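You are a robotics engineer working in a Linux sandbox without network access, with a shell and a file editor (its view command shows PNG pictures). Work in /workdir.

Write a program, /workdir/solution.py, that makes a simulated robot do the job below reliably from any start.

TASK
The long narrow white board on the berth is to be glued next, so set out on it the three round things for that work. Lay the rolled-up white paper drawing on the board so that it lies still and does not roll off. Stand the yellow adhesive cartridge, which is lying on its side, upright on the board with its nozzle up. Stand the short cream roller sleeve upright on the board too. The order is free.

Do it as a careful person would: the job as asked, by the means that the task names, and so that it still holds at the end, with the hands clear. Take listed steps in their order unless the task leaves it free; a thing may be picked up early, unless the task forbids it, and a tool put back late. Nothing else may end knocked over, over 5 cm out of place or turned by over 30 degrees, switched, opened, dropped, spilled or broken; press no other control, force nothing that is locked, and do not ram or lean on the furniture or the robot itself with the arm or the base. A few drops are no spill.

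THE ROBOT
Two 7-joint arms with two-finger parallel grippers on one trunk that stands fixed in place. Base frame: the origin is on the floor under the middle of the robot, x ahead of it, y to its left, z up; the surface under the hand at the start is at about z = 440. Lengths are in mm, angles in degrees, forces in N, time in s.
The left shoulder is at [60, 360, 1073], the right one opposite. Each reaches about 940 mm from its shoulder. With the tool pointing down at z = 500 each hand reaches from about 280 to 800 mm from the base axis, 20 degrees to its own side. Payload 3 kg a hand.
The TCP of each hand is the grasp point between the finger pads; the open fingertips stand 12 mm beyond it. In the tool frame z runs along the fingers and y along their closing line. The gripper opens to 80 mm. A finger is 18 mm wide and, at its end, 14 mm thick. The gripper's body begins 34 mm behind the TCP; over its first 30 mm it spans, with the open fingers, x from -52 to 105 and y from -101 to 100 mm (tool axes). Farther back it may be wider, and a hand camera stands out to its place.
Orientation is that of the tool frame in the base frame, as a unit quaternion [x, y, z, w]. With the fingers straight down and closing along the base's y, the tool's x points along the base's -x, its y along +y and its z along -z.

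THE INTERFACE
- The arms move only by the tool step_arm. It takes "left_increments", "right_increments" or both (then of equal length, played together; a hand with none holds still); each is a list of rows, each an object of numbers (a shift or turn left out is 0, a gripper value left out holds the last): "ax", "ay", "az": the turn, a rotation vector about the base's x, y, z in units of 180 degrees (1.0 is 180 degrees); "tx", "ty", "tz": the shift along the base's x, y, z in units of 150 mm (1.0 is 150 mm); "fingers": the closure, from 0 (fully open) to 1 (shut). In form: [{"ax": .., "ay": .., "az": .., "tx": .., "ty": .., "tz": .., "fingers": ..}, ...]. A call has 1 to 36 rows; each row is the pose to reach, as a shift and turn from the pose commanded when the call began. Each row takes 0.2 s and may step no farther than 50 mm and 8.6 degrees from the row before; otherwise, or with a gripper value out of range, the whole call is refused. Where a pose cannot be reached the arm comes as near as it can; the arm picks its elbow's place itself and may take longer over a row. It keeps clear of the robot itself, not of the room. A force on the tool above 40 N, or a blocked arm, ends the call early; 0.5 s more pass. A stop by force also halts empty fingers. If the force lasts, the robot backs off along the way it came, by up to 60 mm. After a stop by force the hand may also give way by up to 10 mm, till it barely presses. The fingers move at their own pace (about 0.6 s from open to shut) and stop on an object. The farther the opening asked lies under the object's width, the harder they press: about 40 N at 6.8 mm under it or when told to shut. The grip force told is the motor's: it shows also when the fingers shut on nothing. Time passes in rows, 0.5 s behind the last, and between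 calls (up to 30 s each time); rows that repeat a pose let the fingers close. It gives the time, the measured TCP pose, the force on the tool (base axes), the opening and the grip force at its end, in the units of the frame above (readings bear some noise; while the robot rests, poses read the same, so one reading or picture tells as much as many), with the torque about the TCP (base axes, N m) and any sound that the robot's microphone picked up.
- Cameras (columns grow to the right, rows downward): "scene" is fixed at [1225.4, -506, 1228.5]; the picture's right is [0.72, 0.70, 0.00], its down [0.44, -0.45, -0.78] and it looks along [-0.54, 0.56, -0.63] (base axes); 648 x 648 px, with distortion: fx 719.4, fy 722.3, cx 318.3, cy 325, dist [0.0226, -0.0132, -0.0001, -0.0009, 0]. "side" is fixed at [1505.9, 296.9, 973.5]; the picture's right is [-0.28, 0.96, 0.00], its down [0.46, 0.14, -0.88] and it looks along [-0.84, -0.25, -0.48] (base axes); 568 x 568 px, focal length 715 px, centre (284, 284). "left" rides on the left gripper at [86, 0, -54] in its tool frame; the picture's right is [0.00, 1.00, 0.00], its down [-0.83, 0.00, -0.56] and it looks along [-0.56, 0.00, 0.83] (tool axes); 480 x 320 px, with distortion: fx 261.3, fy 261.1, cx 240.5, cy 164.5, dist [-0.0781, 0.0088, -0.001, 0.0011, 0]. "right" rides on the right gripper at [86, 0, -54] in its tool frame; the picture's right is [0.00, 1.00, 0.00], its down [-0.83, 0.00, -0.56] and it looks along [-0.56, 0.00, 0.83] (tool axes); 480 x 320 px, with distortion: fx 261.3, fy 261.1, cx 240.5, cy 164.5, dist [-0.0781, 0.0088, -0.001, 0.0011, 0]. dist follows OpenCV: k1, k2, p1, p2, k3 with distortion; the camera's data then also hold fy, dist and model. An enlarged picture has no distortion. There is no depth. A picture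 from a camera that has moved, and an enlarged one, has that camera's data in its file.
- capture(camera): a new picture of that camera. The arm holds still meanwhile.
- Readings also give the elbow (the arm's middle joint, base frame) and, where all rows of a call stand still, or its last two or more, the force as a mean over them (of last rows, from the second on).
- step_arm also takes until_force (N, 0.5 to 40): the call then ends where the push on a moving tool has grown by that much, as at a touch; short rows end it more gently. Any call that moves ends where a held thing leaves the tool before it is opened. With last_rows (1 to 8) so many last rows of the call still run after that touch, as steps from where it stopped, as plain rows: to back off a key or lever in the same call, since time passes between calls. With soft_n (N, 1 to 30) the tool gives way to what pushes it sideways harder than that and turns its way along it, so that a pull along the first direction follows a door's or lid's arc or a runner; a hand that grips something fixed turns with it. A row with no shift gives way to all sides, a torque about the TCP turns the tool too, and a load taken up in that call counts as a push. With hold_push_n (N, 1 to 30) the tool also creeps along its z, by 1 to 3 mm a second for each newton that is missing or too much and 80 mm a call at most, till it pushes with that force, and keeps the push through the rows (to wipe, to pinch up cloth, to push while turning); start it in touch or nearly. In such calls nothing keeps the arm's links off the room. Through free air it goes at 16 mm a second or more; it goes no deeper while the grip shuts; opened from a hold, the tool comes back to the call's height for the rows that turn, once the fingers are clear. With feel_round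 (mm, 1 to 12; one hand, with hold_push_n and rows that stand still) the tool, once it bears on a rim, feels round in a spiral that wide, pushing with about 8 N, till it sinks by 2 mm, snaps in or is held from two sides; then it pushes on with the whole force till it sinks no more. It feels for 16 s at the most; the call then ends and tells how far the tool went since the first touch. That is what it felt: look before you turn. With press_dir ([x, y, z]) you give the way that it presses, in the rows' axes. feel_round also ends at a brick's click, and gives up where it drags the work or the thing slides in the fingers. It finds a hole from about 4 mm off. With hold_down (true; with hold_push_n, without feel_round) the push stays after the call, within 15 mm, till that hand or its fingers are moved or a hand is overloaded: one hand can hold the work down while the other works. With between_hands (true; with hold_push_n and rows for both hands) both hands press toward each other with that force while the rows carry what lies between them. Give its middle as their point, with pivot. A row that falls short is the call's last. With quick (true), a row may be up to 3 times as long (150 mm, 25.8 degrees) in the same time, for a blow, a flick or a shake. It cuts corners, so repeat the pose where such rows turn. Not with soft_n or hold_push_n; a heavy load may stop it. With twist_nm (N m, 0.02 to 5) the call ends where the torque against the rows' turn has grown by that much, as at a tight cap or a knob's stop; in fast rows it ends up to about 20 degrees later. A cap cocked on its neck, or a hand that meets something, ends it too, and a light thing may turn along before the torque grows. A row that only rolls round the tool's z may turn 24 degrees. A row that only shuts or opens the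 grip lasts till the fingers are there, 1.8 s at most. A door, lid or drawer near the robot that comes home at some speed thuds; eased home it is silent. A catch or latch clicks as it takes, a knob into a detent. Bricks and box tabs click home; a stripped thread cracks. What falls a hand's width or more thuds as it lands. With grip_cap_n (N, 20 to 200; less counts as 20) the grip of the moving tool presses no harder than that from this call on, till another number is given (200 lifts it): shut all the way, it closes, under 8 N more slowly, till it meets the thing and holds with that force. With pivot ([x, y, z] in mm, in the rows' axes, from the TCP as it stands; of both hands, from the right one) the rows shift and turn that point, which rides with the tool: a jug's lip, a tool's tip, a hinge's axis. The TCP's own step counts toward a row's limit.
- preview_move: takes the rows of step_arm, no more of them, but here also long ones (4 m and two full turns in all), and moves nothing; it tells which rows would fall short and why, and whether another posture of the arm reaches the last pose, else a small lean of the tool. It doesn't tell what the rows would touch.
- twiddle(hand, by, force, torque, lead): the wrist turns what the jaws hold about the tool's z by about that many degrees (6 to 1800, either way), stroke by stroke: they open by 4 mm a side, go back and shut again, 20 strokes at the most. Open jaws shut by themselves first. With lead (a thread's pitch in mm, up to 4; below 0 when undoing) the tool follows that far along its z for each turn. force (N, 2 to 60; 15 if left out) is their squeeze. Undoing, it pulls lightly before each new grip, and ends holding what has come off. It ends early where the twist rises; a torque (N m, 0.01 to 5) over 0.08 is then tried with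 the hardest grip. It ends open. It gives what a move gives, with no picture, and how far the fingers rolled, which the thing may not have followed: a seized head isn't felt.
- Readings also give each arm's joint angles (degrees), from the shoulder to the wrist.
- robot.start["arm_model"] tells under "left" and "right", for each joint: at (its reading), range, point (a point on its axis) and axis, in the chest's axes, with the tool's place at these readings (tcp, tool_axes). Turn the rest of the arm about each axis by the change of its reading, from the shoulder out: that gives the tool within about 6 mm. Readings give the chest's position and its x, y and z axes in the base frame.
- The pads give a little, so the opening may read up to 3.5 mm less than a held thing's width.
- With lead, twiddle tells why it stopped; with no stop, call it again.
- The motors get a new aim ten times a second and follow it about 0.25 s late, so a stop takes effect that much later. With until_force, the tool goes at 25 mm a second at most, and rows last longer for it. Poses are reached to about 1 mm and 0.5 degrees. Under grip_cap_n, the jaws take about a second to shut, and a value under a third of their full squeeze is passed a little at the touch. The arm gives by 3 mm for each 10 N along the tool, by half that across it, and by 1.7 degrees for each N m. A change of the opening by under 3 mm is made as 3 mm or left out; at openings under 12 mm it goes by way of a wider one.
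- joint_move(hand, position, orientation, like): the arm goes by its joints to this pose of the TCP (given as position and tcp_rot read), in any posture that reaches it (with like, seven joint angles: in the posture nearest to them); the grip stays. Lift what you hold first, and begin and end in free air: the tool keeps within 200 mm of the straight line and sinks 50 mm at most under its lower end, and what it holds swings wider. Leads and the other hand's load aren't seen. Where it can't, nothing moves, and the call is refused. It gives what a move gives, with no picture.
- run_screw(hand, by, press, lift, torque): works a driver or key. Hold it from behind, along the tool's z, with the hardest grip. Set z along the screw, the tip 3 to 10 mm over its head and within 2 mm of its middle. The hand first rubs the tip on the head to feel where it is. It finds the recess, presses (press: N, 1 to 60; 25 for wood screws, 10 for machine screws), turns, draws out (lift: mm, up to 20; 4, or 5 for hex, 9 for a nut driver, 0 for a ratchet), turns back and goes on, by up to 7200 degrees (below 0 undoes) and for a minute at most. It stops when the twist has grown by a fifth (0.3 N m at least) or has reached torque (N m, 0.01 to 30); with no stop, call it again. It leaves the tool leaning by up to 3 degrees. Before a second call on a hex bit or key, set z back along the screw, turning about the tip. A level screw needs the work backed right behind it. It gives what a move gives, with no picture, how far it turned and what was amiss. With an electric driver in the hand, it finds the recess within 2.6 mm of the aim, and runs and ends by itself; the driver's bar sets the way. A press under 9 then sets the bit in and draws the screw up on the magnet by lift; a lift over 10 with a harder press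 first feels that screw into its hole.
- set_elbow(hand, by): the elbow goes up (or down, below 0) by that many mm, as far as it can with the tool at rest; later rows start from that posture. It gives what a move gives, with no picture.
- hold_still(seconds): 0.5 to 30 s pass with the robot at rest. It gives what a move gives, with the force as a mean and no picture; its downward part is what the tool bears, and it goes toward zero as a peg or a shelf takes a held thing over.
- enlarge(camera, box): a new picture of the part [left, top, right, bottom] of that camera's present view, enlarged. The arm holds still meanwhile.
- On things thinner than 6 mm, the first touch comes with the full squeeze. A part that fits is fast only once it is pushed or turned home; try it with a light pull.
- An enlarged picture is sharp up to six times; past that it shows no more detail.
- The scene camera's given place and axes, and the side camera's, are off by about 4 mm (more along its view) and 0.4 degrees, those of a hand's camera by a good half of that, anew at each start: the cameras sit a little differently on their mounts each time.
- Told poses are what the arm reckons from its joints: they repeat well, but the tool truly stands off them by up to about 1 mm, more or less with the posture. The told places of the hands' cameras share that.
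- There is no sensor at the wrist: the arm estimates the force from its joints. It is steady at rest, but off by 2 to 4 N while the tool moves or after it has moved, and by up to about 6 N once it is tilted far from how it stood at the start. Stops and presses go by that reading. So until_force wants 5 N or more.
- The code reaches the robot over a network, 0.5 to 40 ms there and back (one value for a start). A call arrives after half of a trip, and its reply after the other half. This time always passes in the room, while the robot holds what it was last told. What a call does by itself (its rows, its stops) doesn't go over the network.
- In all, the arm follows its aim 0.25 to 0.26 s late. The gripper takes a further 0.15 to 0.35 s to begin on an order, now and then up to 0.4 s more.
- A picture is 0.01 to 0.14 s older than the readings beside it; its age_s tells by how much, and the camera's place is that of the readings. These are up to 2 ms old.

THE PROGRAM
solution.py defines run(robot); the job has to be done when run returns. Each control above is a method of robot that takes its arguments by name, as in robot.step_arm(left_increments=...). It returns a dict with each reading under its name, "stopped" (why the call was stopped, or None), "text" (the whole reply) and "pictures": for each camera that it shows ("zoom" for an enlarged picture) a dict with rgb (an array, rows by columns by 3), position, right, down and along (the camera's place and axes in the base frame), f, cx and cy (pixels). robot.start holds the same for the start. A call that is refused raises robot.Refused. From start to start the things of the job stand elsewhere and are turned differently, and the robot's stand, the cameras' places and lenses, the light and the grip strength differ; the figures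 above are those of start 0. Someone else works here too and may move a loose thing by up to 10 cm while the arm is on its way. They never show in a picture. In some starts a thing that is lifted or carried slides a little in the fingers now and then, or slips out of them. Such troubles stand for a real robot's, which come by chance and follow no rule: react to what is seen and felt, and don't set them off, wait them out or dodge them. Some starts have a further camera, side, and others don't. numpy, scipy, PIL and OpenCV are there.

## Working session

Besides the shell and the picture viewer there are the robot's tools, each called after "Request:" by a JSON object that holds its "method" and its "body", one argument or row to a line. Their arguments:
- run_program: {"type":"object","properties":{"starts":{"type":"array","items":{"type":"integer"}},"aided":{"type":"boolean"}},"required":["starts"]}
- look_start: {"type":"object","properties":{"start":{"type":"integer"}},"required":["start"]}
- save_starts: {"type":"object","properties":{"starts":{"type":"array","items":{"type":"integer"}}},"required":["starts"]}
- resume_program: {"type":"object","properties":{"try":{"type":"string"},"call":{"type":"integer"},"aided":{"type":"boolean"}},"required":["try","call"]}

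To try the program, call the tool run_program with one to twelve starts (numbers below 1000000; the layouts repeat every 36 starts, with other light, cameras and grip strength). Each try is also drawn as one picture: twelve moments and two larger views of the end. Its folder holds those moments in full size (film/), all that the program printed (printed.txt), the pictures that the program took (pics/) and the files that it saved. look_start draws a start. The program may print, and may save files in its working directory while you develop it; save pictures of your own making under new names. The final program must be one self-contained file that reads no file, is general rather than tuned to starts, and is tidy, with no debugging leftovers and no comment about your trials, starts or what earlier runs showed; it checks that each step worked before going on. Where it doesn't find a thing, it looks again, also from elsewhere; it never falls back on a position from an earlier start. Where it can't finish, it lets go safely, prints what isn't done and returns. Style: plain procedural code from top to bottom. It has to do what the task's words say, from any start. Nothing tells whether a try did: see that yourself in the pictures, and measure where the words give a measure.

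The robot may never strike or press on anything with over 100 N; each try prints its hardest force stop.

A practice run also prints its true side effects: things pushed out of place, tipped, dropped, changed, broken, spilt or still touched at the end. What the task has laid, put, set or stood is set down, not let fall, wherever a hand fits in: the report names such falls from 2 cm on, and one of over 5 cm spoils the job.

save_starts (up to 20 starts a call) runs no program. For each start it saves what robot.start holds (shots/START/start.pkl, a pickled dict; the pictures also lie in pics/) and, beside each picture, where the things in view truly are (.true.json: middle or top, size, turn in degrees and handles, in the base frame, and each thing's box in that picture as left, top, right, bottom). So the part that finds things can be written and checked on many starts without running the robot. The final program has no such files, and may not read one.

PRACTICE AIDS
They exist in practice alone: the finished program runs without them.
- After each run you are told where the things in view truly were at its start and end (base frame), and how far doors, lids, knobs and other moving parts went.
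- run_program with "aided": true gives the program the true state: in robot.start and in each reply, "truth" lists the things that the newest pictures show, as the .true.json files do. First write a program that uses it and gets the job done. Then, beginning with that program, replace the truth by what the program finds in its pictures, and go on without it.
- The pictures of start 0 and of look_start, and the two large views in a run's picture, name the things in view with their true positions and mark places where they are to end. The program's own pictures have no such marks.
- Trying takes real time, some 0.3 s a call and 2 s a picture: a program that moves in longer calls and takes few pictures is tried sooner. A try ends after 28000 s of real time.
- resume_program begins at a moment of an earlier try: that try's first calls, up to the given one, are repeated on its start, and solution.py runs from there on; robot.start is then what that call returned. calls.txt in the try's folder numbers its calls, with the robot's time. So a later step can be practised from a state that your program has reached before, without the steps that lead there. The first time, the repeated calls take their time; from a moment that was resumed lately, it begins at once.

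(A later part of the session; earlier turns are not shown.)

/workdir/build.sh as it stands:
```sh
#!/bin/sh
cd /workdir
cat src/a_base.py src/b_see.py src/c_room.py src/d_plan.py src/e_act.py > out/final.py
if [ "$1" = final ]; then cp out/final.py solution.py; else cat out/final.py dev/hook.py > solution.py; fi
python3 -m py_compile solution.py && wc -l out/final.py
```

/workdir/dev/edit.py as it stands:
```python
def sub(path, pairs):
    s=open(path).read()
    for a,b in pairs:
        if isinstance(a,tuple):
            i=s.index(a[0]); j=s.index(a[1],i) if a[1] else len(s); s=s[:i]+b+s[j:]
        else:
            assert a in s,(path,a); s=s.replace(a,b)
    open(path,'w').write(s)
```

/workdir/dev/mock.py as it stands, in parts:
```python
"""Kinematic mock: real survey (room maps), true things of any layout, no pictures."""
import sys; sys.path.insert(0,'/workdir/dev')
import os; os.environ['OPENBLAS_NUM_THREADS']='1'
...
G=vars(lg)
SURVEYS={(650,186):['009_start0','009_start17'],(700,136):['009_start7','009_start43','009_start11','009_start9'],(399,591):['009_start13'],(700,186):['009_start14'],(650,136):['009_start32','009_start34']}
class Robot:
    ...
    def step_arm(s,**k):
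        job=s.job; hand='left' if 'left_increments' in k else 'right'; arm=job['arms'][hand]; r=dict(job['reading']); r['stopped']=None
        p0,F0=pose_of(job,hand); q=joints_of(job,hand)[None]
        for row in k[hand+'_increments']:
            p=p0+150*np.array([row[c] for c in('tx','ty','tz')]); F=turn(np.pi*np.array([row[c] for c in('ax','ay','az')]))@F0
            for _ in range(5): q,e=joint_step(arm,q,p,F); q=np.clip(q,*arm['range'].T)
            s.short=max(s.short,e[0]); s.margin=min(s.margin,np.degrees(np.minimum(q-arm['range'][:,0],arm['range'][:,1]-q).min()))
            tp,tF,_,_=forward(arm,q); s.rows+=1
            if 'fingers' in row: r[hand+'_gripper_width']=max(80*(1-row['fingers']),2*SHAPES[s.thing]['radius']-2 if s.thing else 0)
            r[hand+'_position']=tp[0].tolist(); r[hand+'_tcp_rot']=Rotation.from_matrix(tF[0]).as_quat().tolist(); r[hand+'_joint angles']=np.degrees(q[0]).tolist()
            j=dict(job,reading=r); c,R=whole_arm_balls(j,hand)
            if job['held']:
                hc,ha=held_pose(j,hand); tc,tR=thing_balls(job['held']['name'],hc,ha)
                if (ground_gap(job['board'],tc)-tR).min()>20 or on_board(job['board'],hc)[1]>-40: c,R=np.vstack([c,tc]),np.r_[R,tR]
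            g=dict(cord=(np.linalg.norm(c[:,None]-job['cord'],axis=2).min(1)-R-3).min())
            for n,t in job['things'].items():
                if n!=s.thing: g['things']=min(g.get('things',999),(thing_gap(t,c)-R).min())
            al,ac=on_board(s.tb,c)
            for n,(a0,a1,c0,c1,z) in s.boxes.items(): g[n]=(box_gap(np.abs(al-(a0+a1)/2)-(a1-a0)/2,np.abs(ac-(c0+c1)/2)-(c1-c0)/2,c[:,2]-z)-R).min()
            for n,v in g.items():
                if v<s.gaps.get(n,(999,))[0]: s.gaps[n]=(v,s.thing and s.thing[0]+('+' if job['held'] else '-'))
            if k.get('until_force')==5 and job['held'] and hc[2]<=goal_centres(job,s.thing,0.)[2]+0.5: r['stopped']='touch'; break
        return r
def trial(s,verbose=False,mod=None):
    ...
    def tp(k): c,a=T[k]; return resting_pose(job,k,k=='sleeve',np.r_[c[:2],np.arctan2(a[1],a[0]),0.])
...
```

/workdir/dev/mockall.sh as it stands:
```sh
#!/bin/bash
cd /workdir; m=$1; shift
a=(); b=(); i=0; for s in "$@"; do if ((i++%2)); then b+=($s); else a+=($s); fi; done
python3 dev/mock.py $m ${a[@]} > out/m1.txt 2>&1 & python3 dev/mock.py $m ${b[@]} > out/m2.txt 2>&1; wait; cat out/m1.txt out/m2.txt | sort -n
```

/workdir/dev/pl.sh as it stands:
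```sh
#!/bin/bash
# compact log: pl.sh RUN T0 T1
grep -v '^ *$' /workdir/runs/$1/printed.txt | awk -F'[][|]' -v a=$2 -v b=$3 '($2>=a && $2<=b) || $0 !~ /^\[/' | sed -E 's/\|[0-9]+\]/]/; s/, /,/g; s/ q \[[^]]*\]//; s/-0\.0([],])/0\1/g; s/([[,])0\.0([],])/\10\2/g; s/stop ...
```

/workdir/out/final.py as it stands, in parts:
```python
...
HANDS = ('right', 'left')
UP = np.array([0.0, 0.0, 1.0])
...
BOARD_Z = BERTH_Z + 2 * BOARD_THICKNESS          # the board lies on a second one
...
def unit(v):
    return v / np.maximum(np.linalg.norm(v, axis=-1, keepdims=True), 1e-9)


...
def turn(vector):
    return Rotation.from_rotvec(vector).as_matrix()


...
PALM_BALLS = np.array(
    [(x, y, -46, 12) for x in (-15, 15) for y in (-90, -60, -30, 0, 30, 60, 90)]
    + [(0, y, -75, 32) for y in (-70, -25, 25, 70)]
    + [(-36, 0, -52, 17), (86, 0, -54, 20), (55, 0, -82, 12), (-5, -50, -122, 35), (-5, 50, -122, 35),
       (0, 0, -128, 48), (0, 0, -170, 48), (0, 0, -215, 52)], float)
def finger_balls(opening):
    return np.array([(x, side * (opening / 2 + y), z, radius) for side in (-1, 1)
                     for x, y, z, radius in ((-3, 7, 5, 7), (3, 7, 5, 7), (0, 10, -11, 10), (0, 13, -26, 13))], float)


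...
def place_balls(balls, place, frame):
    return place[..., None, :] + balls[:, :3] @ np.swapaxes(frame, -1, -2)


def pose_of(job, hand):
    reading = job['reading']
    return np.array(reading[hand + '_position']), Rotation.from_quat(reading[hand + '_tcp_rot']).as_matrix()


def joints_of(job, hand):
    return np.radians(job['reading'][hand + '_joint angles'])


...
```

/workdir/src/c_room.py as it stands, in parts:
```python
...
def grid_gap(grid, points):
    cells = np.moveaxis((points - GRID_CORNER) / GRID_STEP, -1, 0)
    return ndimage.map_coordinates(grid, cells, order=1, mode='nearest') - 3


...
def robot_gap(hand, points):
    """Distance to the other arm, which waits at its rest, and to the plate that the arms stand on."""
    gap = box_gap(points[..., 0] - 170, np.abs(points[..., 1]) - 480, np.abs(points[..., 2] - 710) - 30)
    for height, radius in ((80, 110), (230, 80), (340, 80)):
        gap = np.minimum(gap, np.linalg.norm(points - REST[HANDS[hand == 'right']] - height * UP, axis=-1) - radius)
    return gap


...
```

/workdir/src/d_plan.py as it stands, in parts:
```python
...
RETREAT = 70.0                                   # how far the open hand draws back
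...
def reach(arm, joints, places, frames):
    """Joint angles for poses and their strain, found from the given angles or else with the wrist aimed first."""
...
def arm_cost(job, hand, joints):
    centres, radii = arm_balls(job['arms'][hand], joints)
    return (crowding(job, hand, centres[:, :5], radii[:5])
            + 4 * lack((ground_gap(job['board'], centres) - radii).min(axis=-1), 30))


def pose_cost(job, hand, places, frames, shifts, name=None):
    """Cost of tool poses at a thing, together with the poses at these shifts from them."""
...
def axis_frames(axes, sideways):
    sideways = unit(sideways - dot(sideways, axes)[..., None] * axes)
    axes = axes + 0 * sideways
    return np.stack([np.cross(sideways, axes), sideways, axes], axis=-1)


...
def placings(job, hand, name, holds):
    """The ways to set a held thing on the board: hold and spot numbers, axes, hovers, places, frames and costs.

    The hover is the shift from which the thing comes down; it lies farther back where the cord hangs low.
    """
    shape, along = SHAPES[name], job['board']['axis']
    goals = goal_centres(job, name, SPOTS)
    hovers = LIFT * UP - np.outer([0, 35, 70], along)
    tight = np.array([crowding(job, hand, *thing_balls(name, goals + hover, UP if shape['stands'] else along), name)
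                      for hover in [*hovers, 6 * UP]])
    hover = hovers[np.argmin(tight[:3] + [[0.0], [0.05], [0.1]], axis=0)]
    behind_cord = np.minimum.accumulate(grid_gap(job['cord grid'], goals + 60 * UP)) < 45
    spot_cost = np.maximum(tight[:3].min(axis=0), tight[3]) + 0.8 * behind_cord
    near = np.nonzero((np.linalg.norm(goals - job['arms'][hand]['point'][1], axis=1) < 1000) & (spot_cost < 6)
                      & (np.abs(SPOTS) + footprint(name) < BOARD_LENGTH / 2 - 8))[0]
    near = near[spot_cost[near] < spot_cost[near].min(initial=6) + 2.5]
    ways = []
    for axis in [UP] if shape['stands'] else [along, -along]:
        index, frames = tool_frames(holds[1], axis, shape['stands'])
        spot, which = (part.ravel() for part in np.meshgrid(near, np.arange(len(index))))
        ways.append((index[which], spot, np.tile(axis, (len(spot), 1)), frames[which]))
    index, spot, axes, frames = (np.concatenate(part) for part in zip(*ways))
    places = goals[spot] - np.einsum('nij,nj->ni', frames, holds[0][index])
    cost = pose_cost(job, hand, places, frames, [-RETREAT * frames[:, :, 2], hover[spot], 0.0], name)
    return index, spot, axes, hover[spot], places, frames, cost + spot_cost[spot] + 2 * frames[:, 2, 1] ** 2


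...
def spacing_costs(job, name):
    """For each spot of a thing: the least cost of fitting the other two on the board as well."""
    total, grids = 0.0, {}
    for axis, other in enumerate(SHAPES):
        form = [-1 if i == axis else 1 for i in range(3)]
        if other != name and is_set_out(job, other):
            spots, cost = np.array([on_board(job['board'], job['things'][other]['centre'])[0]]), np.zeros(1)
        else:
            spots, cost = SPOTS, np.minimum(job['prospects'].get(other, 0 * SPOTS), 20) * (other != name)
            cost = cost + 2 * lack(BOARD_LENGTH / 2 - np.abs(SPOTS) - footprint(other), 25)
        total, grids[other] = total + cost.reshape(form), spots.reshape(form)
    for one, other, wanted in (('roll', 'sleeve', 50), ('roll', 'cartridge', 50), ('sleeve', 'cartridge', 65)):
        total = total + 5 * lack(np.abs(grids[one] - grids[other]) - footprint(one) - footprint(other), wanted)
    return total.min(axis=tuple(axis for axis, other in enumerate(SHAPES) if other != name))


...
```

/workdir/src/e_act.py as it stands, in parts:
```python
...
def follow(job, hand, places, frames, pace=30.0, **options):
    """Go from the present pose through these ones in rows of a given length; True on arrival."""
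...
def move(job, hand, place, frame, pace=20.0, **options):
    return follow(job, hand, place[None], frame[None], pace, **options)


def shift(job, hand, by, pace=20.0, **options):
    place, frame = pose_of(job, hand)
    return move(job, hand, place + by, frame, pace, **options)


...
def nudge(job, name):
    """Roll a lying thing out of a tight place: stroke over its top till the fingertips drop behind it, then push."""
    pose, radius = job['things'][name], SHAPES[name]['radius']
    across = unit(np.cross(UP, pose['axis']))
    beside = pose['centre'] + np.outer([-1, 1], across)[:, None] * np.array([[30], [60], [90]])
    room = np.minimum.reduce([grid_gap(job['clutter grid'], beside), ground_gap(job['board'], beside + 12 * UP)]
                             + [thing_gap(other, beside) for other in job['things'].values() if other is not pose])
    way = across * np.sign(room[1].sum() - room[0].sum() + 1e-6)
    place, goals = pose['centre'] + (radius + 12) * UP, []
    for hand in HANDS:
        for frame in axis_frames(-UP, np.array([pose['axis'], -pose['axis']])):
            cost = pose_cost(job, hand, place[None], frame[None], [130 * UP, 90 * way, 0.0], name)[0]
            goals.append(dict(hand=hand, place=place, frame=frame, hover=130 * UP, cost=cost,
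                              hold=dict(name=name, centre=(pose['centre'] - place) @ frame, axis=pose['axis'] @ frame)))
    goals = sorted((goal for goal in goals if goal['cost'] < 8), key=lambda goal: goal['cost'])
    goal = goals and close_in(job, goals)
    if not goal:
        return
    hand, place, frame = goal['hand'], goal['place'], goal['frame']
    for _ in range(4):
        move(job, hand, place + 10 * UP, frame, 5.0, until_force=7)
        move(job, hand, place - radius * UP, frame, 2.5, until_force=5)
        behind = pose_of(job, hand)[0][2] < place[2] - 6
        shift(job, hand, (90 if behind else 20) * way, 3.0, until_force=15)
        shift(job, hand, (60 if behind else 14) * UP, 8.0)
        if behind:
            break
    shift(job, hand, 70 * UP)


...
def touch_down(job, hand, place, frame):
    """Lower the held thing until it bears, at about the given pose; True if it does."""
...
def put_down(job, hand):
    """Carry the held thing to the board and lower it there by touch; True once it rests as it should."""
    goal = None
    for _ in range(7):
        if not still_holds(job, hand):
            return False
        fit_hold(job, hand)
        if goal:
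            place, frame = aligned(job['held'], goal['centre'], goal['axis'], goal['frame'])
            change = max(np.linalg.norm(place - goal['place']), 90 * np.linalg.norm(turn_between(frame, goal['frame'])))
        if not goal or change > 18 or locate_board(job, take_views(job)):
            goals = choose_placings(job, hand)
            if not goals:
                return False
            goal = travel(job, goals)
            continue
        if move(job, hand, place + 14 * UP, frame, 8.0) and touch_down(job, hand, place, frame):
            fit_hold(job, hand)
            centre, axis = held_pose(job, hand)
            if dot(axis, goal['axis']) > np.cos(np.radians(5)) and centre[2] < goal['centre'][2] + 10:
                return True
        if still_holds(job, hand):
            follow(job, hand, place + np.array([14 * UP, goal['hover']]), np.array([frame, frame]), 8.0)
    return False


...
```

```bash
cd /workdir && cat > /tmp/e3.py <<'EOF'
import sys; sys.path.insert(0,'/workdir/dev')
from edit import sub
sub('src/d_plan.py',[
("(('roll', 'sleeve', 50), ('roll', 'cartridge', 50), ('sleeve', 'cartridge', 65))","(('roll', 'sleeve', 38), ('roll', 'cartridge', 38), ('sleeve', 'cartridge', 55))"),
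("tight[3]) + 0.8 * behind_cord","tight[3]) + behind_cord * (2.5 if shape['stands'] else 0.6)"),
("spot_cost[near].min(initial=6) + 2.5]","spot_cost[near].min(initial=6) + 3.0]"),
])
EOF
python3 /tmp/e3.py; cat > dev/t_nud.py <<'EOF'
import sys; sys.path.insert(0,'/workdir/dev')
from mock import *
class Done(Exception): pass
np.set_printoptions(precision=2,suppress=True,linewidth=220)
def mod(job):
    pose=job['things']['roll']; print(pose['centre'],pose['axis']); place=pose['centre']+28*UP
    across = unit(np.cross(UP, pose['axis']))
    beside = pose['centre'] + np.outer([-1, 1], across)[:, None] * np.array([[30], [60], [90]]); print(across,grid_gap(job['clutter grid'], beside))
    for frame in axis_frames(-UP, np.array([pose['axis'], -pose['axis']])):
        balls=np.vstack([PALM_BALLS, finger_balls(54)]); c=place_balls(balls,place,frame)
        q,st=reach(job['arms']['right'],joints_of(job,'right'),place[None],frame[None])
        print(frame[:,0],'clut',(grid_gap(job['clutter grid'],c)-balls[:,3]).min(),'rob',(robot_gap('right',c)-balls[:,3]).min(),np.degrees(q),st,arm_cost(job,'right',q),[pose_cost(job,'right',place[None],frame[None],[s],'roll') for s in(130*UP,np.array([90,0,0]),0.)])
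    raise Done
for s in sys.argv[1:]:
    try: trial(int(s),mod=mod)
    except Done: pass
EOF
sed -i "s/'009_start11','009_start9'\]/'009_start11','009_start9']/" dev/mock.py; python3 dev/t_nud.py 9
```

```text
[ 260. -338.  456.] [0. 1. 0.]
[-1.  0.  0.] [[ 47.  77. 107.]
 [ -3.  -3.  -3.]]
[-1.  0.  0.] clut 7.0 rob 38.0 [[  6.35  83.48  -0.02 141.14  -0.04 -33.     6.37]] [26.5] [12.41] [array([21.52]), array([0.64]), array([27.61])]
[ 1. -0.  0.] clut 7.0 rob 38.0 [[   6.7    83.48   -0.29  141.13   -0.4   -33.   -173.05]] [26.5] [12.44] [array([18.71]), array([0.65]), array([27.63])]
```

```bash
cd /workdir && cat > dev/t_nud.py <<'EOF'
import sys; sys.path.insert(0,'/workdir/dev')
from mock import *
class Done(Exception): pass
np.set_printoptions(precision=2,suppress=True,linewidth=220)
def mod(job):
    pose=job['things']['roll']; way=np.array([1.,0,0])
    for sl in(0,70):
      for lean in (0,10,15,20,25,30):
        place=pose['centre']+28*UP+[0,sl,0]
        for frame in axis_frames(-UP, np.array([pose['axis'], -pose['axis']]))[:1]:
            frame=turn(np.radians(lean)*np.cross(UP,way))@frame
            q,st=reach(job['arms']['right'],joints_of(job,'right'),place[None],frame[None])
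            print(sl,lean,frame[:,2],np.degrees(q).round(),st,arm_cost(job,'right',q),[pose_cost(job,'right',place[None],frame[None],[s],'roll') for s in(-130*frame[:,2],-60*frame[:,2],np.array([90,0,0]),0.)])
    raise Done
for s in sys.argv[1:]:
    try: trial(int(s),mod=mod)
    except Done: pass
EOF
python3 dev/t_nud.py 9
```

```text
0 0 [ 0.  0. -1.] [[  6.  83.  -0. 141.  -0. -33.   6.]] [26.5] [12.41] [array([21.52]), array([24.45]), array([0.64]), array([27.61])]
0 10 [-0.17  0.   -0.98] [[  3.  79.   1. 140.   2. -29.   2.]] [0.5] [4.49] [array([0.65]), array([1.86]), array([0.]), array([3.92])]
0 15 [-0.26  0.   -0.97] [[  3.  76.   2. 139.   3. -21.   1.]] [0.] [1.99] [array([0.04]), array([0.35]), array([0.]), array([1.85])]
0 20 [-0.34  0.   -0.94] [[  2.  75.   2. 138.   4. -13.  -0.]] [0.] [0.51] [array([0.]), array([0.]), array([0.]), array([0.84])]
0 25 [-0.42  0.   -0.91] [[  3.  74.   2. 136.   5.  -5.  -1.]] [0.] [0.] [array([0.]), array([0.]), array([0.]), array([0.51])]
0 30 [-0.5   0.   -0.87] [[  3.  73.   2. 134.   6.   3.  -2.]] [0.] [0.] [array([0.]), array([0.]), array([0.]), array([0.53])]
70 0 [ 0.  0. -1.] [[ 20.  82.   3. 140.   5. -33.  17.]] [26.5] [12.88] [array([21.57]), array([24.78]), array([0.41]), array([27.95])]
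70 10 [-0.17  0.   -0.98] [[ 14.  78.   5. 139.   6. -27.  11.]] [0.22] [4.92] [array([0.65]), array([1.95]), array([0.]), array([4.03])]
70 15 [-0.26  0.   -0.97] [[ 12.  76.   6. 138.   6. -19.   9.]] [0.01] [2.29] [array([0.04]), array([0.46]), array([0.]), array([2.07])]
70 20 [-0.34  0.   -0.94] [[ 11.  74.   6. 136.   7. -11.   7.]] [0.01] [0.65] [array([0.]), array([0.]), array([0.]), array([0.94])]
70 25 [-0.42  0.   -0.91] [[ 10.  73.   6. 134.   8.  -3.   6.]] [0.01] [0.01] [array([0.]), array([0.]), array([0.]), array([0.52])]
70 30 [-0.5   0.   -0.87] [[ 10.  73.   6. 132.   8.   5.   5.]] [0.01] [0.] [array([0.]), array([0.]), array([0.]), array([0.53])]
```

```bash
cd /workdir && cat > /tmp/e3.py <<'EOF'
import sys; sys.path.insert(0,'/workdir/dev')
from edit import sub
sub('src/e_act.py',[
(("    place, goals = pose['centre'] + (radius + 12) * UP, []","    goals = sorted((goal"),
"""    lean = turn(np.radians(20) * np.cross(UP, way))
    place, goals = pose['centre'] + lean @ ((radius + 12) * UP - 6 * way), []
    for hand in HANDS:
        for frame in lean @ axis_frames(-UP, np.array([pose['axis'], -pose['axis']])):
            hover = -130 * frame[:, 2]
            goals.append(dict(hand=hand, place=place, frame=frame, hover=hover,
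                              cost=pose_cost(job, hand, place[None], frame[None], [hover, 90 * way, 0.0], name)[0],
                              hold=dict(name=name, centre=(pose['centre'] - place) @ frame, axis=pose['axis'] @ frame)))
"""),
("        shift(job, hand, (90 if behind else 20) * way, 3.0, until_force=15)","        shift(job, hand, 90 * way if behind else 14 * (way + lean @ way), 3.0, until_force=20)"),
("behind = pose_of(job, hand)[0][2] < place[2] - 6","behind = pose_of(job, hand)[0][2] < place[2] - 8"),
("    shift(job, hand, 70 * UP)\n","    shift(job, hand, -RETREAT * frame[:, 2])\n"),
])
EOF
python3 /tmp/e3.py; ./build.sh; time dev/mockall.sh q 4 9 5 22 1001 1028 13 12 19 24 | cut -c1-220
```

```text
1450 out/final.py
                           ~~~~~^^^^^^^^^^^^^^^^^^^^^^^^^
                  ~~~~^^^^^^^^^^^^^^^^^^^^^^^^^^^^^^^^^^^^^^
      ~~~~^^^
    T=load(s)[1]; bc=tuple(np.round(T['board'][0][:2]).astype(int)); key=bc if bc in SURVEYS else (bc[0],136)
    d=pickle.load(open(f'/workdir/shots/{s}/start.pkl','rb')); return d,truthpose(things(s))
    for s in sys.argv[2:]: trial(int(s),sys.argv[1]=='v')
  File "/workdir/dev/data.py", line 16, in load
  File "/workdir/dev/mock.py", line 36, in trial
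  File "/workdir/dev/mock.py", line 71, in <module>
FileNotFoundError: [Errno 2] No such file or directory: '/workdir/shots/24/start.pkl'
Traceback (most recent call last):
12 YYY | R r1.3 r0.2 shed0.1z[-0.3, 0.8, -0.5] @-200 1.7 r0.5 | S r1.4 r0.2 @-360 1.2 r0.5 | C r2.0 r0.3 @10 1.0 r11.2 r3.9 r4.1 r1.7 || cord-13c+ crat20r+ sock22r+ mg8 sh0 rows377 40s
13 YYY | R l2.4 r0.2 @210 0.7 r0.7 | S l0.6 r0.2 @-150 0.1 r0.4 | C l1.0 r0.2 @-250 0.3 r0.4 r0.5 || cord-12r- rail5r- mg10 sh0 rows309 40s
19 YYY | R r1.6 r0.2 @-290 1.4 r0.4 | S l1.2 r0.3 r0.4 @-130 1.1 r0.3 | C r3.3 r0.3 r0.3 @20 2.7 r1.6 r0.3 || cord13c- thin18c- crat21r- mg0 sh0 rows322 47s
22 YYY | R r1.3 r0.2 shed0.1z[-0.5, 0.7, -0.5] @-190 1.2 r0.5 | S r1.3 r0.3 @-350 1.2 r0.6 | C r2.0 r0.3 @10 1.0 r11.2 r4.0 r1.7 || cord-13c+ crat19r+ mg8 sh0 rows381 36s
1001 YYY | R r0.9 r0.1 shed0.0z[-0.9, 0.2, -0.5] @-290 1.0 r0.4 | S r0.5 r0.3 @-130 0.5 r0.3 | C r1.9 r0.1 @20 1.3 r1.6 r0.3 || cord20r+ crat21r- mg1 sh0 rows309 34s
1028 YYY | R r1.2 r0.1 shed0.0z[-0.9, 0.3, -0.3] @-290 1.1 r0.5 | S r1.0 r0.3 @-130 0.9 r0.3 | C r2.2 r0.1 @20 1.7 r1.4 r0.3 || cord19c- thin17c- crat20r- mg4 sh0 rows310 28s
real	3m26.357s
user	5m48.874s
sys	0m1.400s
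```

```bash
cd /workdir && cat > /tmp/e3.py <<'EOF'
import sys; sys.path.insert(0,'/workdir/dev')
from edit import sub
sub('src/d_plan.py',[
("grid_gap(job['cord grid'], goals + 60 * UP)) < 45","grid_gap(job['cord grid'], goals * [1, 1, 0] + (BOARD_Z + 80) * UP)) < 45"),
])
sub('dev/mock.py',[("if v<s.gaps.get(n,(999,))[0]: s.gaps[n]=(v,s.thing and s.thing[0]+('+' if job['held'] else '-'))","if v<s.gaps.get(n,(999,))[0]: s.gaps[n]=(v,(s.thing or 'P')[0]+('+' if job['held'] else '-')+(f'{np.round(tp[0]).astype(int).tolist()}' if v<3 else ''))")])
EOF
python3 /tmp/e3.py; ./build.sh; time dev/mockall.sh q 4 5 22 1001 13 12 19 60 | cut -c1-240
```

```text
1450 out/final.py
 4 YYY | R r1.3 r0.2 shed0.0z[-0.8, 0.3, -0.5] @-120 1.3 r0.7 | S r0.1 r0.3 @-280 0.1 r0.5 | C r2.1 r0.1 @-370 1.1 r1.4 r0.3 || cord0r+[458, 123, 529] thin22c- crat19r+ sock-11r-[405, -385, 458] mg9 sh0 rows323 40s
 5 YYY | R r1.8 r0.2 shed0.1z[-0.1, 0.9, -0.5] @-120 1.4 r1.3 | S r0.2 r0.3 @-280 0.1 r0.5 | C r0.8 r0.1 @-370 0.7 r1.4 r0.3 || cord-1r+[429, 120, 532] thin23c- crat21r- sock14r+ mg8 sh0 rows331 35s
12 YYY | R r1.5 r0.2 shed0.1z[-0.3, 0.8, -0.5] @-120 1.2 r0.8 | S r0.2 r0.2 @-280 0.1 r0.4 | C r2.1 r0.1 @-370 1.2 r2.0 r0.3 || cord0r+[438, 122, 529] thin24c- crat19r- sock22r+ mg9 sh0 rows328 41s
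13 YYY | R l2.4 r0.2 @210 0.7 r0.7 | S l0.6 r0.2 @-150 0.1 r0.4 | C l1.0 r0.2 @-250 0.3 r0.4 r0.5 || cord-12r-[548, 764, 502] rail5r- mg10 sh0 rows309 39s
19 YYY | R r1.9 r0.2 @-130 1.7 r0.7 | S l0.5 r0.4 r0.5 @-290 0.4 r0.4 | C r1.3 r0.3 r0.3 @-380 1.2 r0.9 r0.3 || cord1r+[446, 121, 529] thin21c- crat21r- clam23r+ mg6 sh0 rows306 48s
22 YYY | R r1.4 r0.2 shed0.1z[-0.5, 0.7, -0.5] @-120 1.2 r0.7 | S r0.1 r0.3 @-280 0.1 r0.5 | C r1.7 r0.1 @-370 1.0 r1.6 r0.3 || cord0r+[438, 122, 529] thin22c- crat19r+ mg10 sh0 rows330 35s
60 YYY | R r1.5 r0.2 shed0.1z[-0.2, 0.9, -0.5] @-120 1.2 r0.7 | S r0.2 r0.2 @-280 0.1 r0.4 | C r2.2 r0.2 @-370 1.1 r1.8 r0.3 || cord0r+[438, 72, 529] thin24c- crat19r- sock24r+ mg9 sh0 rows321 37s
1001 YYY | R r1.4 r0.1 shed0.0z[-0.9, 0.2, -0.5] @-120 1.3 r1.2 | S r0.1 r0.2 @-280 0.1 r0.4 | C r0.9 r0.1 @-370 0.7 r1.1 r0.3 || cord-1r+[449, 71, 532] thin23c- crat21r- mg10 sh0 rows304 34s
real	2m49.927s
user	5m19.794s
sys	0m1.629s
```

```bash
cd /workdir && cat > /tmp/e3.py <<'EOF'
import sys; sys.path.insert(0,'/workdir/dev')
from edit import sub
sub('src/e_act.py',[
("""        if move(job, hand, place + 14 * UP, frame, 8.0) and touch_down(job, hand, place, frame):
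""","""        way_in = place + np.array([goal['hover'], goal['hover'] * [1, 1, 0] + 14 * UP, 14 * UP])
        if follow(job, hand, way_in[1:], np.array([frame] * 2), 8.0) and touch_down(job, hand, place, frame):
"""),
("follow(job, hand, place + np.array([14 * UP, goal['hover']]), np.array([frame, frame]), 8.0)","follow(job, hand, way_in[::-1], np.array([frame] * 3), 8.0)"),
])
EOF
python3 /tmp/e3.py; ./build.sh
```

```text
1451 out/final.py
```

Request:
{"method": "run_program", "body": {
  "starts": [45,40,54,53]
}}

```text
start 45: the program ran to its end; ended at 283 s after 146 calls; force stops 0; side effects: none; picture: runs/016_start45/film.png
truly, at the start (base frame, mm): roller sleeve middle [735.0, -238.0, 490.0], turned -172.0 degrees; lining board middle [700.0, 136.0, 473.0], turned -86.0 degrees; rolled joinery drawing middle [260.0, -338.0, 456.0], turned 90.0 degrees; bonding adhesive cartridge middle [538.0, -30.0, 463.0], turned -108.0 degrees; work light cord middle [616.0, 38.0, 795.0]; lining board middle [720.0, 148.0, 451.0], turned -88.0 degrees; oak wedge middle [610.0, 340.0, 454.0], turned -103.0 degrees; brass tee middle [533.0, 339.0, 459.0], turned -95.0 degrees; parts crate middle [480.0, 395.0, 502.0], turned -87.0 degrees; work light plug middle [400.0, -500.0, 482.0], turned 0.0 degrees; oak wedge middle [440.0, 340.0, 454.0], turned -99.0 degrees; brass hinge middle [610.0, 455.0, 447.0], turned -79.0 degrees; door catch middle [525.0, 455.0, 455.0], turned -99.0 degrees; bronze union middle [640.0, 505.0, 469.0], turned -90.0 degrees; deck cleat middle [440.0, 455.0, 460.0], turned -87.0 degrees; dust cloth middle [800.0, -551.0, 441.0], its own corners [[666.0, -347.0, 441.0], [628.0, -708.0, 441.0], [926.0,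 -748.0, 441.0], [963.0, -387.0, 442.0]], 100% lying open
truly, at the end (base frame, mm): roller sleeve middle [407.0, 116.0, 534.0], turned -172.0 degrees; lining board middle [700.0, 136.0, 473.0], turned -86.0 degrees; rolled joinery drawing middle [576.0, 126.0, 500.0], turned 4.0 degrees; bonding adhesive cartridge middle [316.0, 117.0, 600.0], turned 168.0 degrees; work light cord middle [599.0, 38.0, 793.0]

start 40: the program ran to its end; ended at 212 s after 100 calls; force stops 0; side effects: none; picture: runs/016_start40/film.png
truly, at the start (base frame, mm): roller sleeve middle [679.0, -179.0, 490.0], turned -157.0 degrees; lining board middle [650.0, 136.0, 473.0], turned -86.0 degrees; rolled joinery drawing middle [423.0, -393.0, 466.0], turned 161.0 degrees; bonding adhesive cartridge middle [488.0, -30.0, 463.0], turned -108.0 degrees; work light cord middle [589.0, 31.0, 800.0]; lining board middle [670.0, 148.0, 451.0], turned -88.0 degrees; oak wedge middle [560.0, 340.0, 454.0], turned -103.0 degrees; parts crate middle [430.0, 395.0, 502.0], turned -87.0 degrees; brass hinge middle [560.0, 455.0, 447.0], turned -79.0 degrees; small clamp middle [298.0, -64.0, 449.0], turned -80.0 degrees; work light plug middle [350.0, -500.0, 482.0], turned 0.0 degrees; bronze union middle [590.0, 505.0, 469.0], turned -90.0 degrees; door catch middle [475.0, 455.0, 455.0], turned -99.0 degrees
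truly, at the end (base frame, mm): roller sleeve middle [338.0, 114.0, 534.0], turned -157.0 degrees; lining board middle [650.0, 136.0, 473.0], turned -86.0 degrees; rolled joinery drawing middle [512.0, 125.0, 500.0], turned -176.0 degrees; bonding adhesive cartridge middle [264.0, 122.0, 600.0], turned 178.0 degrees; work light cord middle [548.0, 55.0, 796.0]

start 54: the program ran to its end; ended at 250 s after 126 calls; force stops 0; side effects: none; picture: runs/016_start54/film.png
truly, at the start (base frame, mm): roller sleeve middle [731.0, -47.0, 490.0], turned 75.0 degrees; lining board middle [700.0, 136.0, 473.0], turned -86.0 degrees; rolled joinery drawing middle [512.0, -346.0, 466.0], turned -79.0 degrees; bonding adhesive cartridge middle [538.0, -30.0, 463.0], turned -108.0 degrees; work light cord middle [620.0, 27.0, 796.0]; oak wedge middle [610.0, 340.0, 454.0], turned -103.0 degrees; brass tee middle [533.0, 339.0, 459.0], turned -95.0 degrees; lining board middle [720.0, 148.0, 451.0], turned -88.0 degrees; parts crate middle [480.0, 395.0, 502.0], turned -87.0 degrees; oak wedge middle [440.0, 340.0, 454.0], turned -99.0 degrees; brass hinge middle [610.0, 455.0, 447.0], turned -79.0 degrees; door catch middle [525.0, 455.0, 455.0], turned -99.0 degrees; bronze union middle [640.0, 505.0, 469.0], turned -90.0 degrees; deck cleat middle [440.0, 455.0, 460.0], turned -87.0 degrees; brass elbow middle [360.0, 335.0, 460.0], turned -89.0 degrees; small clamp middle [348.0, -64.0, 449.0], turned -80.0 degrees
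truly, at the end (base frame, mm): roller sleeve middle [416.0, 109.0, 534.0], turned 105.0 degrees; lining board middle [700.0, 136.0, 473.0], turned -86.0 degrees; rolled joinery drawing middle [581.0, 127.0, 500.0], turned 4.0 degrees; bonding adhesive cartridge middle [321.0, 107.0, 600.0], turned 146.0 degrees; work light cord middle [591.0, 35.0, 797.0]

start 53: the program ran to its end; ended at 210 s after 90 calls; force stops 0; side effects: roller sleeve was let fall 4 cm into its place; picture: runs/016_start53/film.png
truly, at the start (base frame, mm): roller sleeve middle [677.0, 59.0, 490.0], turned 26.0 degrees; lining board middle [650.0, 186.0, 473.0], turned -86.0 degrees; rolled joinery drawing middle [514.0, -145.0, 463.0], turned 31.0 degrees; bonding adhesive cartridge middle [488.0, 20.0, 463.0], turned -108.0 degrees; work light cord middle [567.0, 77.0, 795.0]; oak wedge middle [560.0, 390.0, 454.0], turned -103.0 degrees; brass tee middle [483.0, 389.0, 459.0], turned -95.0 degrees; parts crate middle [430.0, 445.0, 502.0], turned -87.0 degrees; brass hinge middle [560.0, 505.0, 447.0], turned -79.0 degrees; lining board middle [670.0, 198.0, 451.0], turned -87.0 degrees; bronze union middle [590.0, 555.0, 469.0], turned -90.0 degrees; door catch middle [475.0, 505.0, 455.0], turned -99.0 degrees; oak wedge middle [390.0, 390.0, 454.0], turned -99.0 degrees; deck cleat middle [390.0, 505.0, 460.0], turned -87.0 degrees; small clamp middle [298.0, -14.0, 449.0], turned -80.0 degrees; brass elbow middle [310.0, 385.0, 460.0], turned -89.0 degrees
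truly, at the end (base frame, mm): roller sleeve middle [369.0, 166.0, 534.0], turned 34.0 degrees; lining board middle [650.0, 186.0, 473.0], turned -86.0 degrees; rolled joinery drawing middle [532.0, 176.0, 500.0], turned 4.0 degrees; bonding adhesive cartridge middle [272.0, 156.0, 600.0], turned 134.0 degrees; work light cord middle [538.0, 82.0, 795.0]
```

```bash
cd /workdir
cp out/final.py out/v016.py; dev/pl.sh 016_start53 60 150 130
```

```text
[60] send r 8 [462,-174,594] z [0.1,0.1,-1.0] e1 w 54.0 g 0 F [0,0,-1] 
[60] loc roll v10 _ [515,-143,463] ax[0.86,0.51,0.07] m0.61 
[63] send r 7 [477,-166,522] z [0.1,0,-1.0] e1 w 54.0 g 0 F [0,0,0] 
[63] loc roll v11 _ [513,-144,463] ax[0.85,0.51,0.07] m0.59 
[66] send r 12 [478,-164,463] z [0.1,0,-1.0] e1 w 54.0 g 0 F [1,0,0] 
[68] send r 3 [478,-164,463] z [0.1,0,-1.0] e0 w 30.0 g 22 F [1,0,0] 
[69] send r 6 [479,-165,503] z [0.1,0,-1.0] e0 w 30.0 g 22 F [0,0,0] 
[73] send r 14 [482,-162,599] z [-0.5,-0.3,-0.8] e1 w 30.0 g 22 F [2,0,-1] 
[76] send r 14 [486,-161,693] z [-0.8,-0.5,-0.5] e1 w 30.0 g 22 F [1,3,-1] 
[78] shed 0.02
[78] hold [12] m0.53 [-36.2,0,2.9] ang -88.3
[78] placings [(0.45,-120,[0,0.0,-1.0],[-1.0,-0.1,0]),(3.36,-290,[0,0,-1.0],[1.0,0.1,0])]
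[78] route r [424,169,542] cost 0.64 top 693
[85] send r 20 [424,169,543] z [0,0.0,-1.0] e1 w 30.0 g 22 F [0,0,1] 
[85] hold [13] m0.55 [-35.8,0,2.8] ang -88.7
[89] send r 13 [495,173,516] z [0,0.0,-1.0] e1 w 30.0 g 22 F [-1,0,-1] 
[91] send r 12 [495,174,502] z [0,0.0,-1.0] e15 w 30.0 g 22 F [1,0,0] STOP8: force
[91] hold [16] m0.56 [-36.5,0,3.1] ang -88.7
[93] send r 3 [495,174,502] z [0,0,-1.0] e0 w 36.2 g 0 F [1,0,0] 
[94] send r 3 [495,174,502] z [0,0.0,-1.0] e0 w 54.0 g 0 F [0,0,0] 
[96] send r 6 [493,174,572] z [0,0.0,-1.0] e1 w 54.0 g 0 F [1,0,0] 
[98] loc roll v17 _ [532,175,500] ax[1.0,0.08,0] m0.70 
[98] loc slee v17 ^ [673,59,490] ax[0,0.0,1.0] m0.85 
[98] loc cart v17 _ [484,5,467] ax[-0.95,0.31,0.03] m0.65 
[98] grasps sleeve [('l',0.1,[0,0,32],[0,0,-1.0],[-1.0,0,0.0]),('l',0.18,[0,0,32],[0,0,-1.0],[-0.3,0.9,0])]
[98] route r [420,-140,950] cost 0.36 top 950
[115] send r 16 [420,-140,949] z [-0.2,0,-1.0] e1 w 54.0 g 0 F [1,1,0] 
[115] route l [673,59,652] cost 0.37 top 1000
[121] send l 18 [672,59,651] z [0,0,-1.0] e1 w 58.1 g 0 F [0,0,0] 
[121] loc slee v21 ^ [677,56,490] ax[0,0.0,1.0] m0.87 
[123] send l 6 [678,55,582] z [0,0,-1.0] e1 w 58.1 g 0 F [-1,0,2] 
[123] loc slee v22 ^ [678,55,490] ax[0,0.0,1.0] m0.86 
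[127] send l 13 [678,55,523] z [0,0.0,-1.0] e1 w 58.1 g 0 F [1,0,1] 
[129] send l 3 [678,55,523] z [0,0.0,-1.0] e0 w 29.7 g 3 F [1,0,1] 
[131] send l 6 [678,55,562] z [0,0.0,-1.0] e1 w 30.5 g 5 F [1,1,-1] 
[131] hold [23] m0.84 [-2.3,0,42.7] ang -178.7
[131] placings [(0.09,-280,[0,0,-1.0],[-1.0,0,0]),(0.13,-280,[0,0,-1.0],[-0.9,0.5,0])]
[131] route l [367,165,617] cost 0.70 top 617
[137] send l 18 [368,164,617] z [0,0,-1.0] e1 w 29.4 g 2 F [1,-2,-1] 
[141] send l 3 [368,165,617] z [0,0.0,-1.0] e0 w 58.3 g 0 F [0,-1,-1] 
[143] send l 6 [366,165,686] z [0,0.0,-1.0] e1 w 58.3 g 0 F [1,0,-2] 
[145] loc roll v24 _ [532,173,501] ax[1.0,-0.02,-0.01] m0.65 
[145] loc slee v24 ^ [367,164,534] ax[0,0.0,1.0] m0.78 
[145] loc cart v24 _ [485,6,466] ax[-0.95,0.33,0.01] m0.75 
[145] grasps cartridge [('r',1.17,[10,0,2],[0,0,-1.0],[-0.9,0.3,0]),('r',2.06,[5,0,2],[0,0,-1.0],[0.9,-0.3,0])]
[145] route l [370,330,1000] cost 0.24 top 1000
All three are set out.
```

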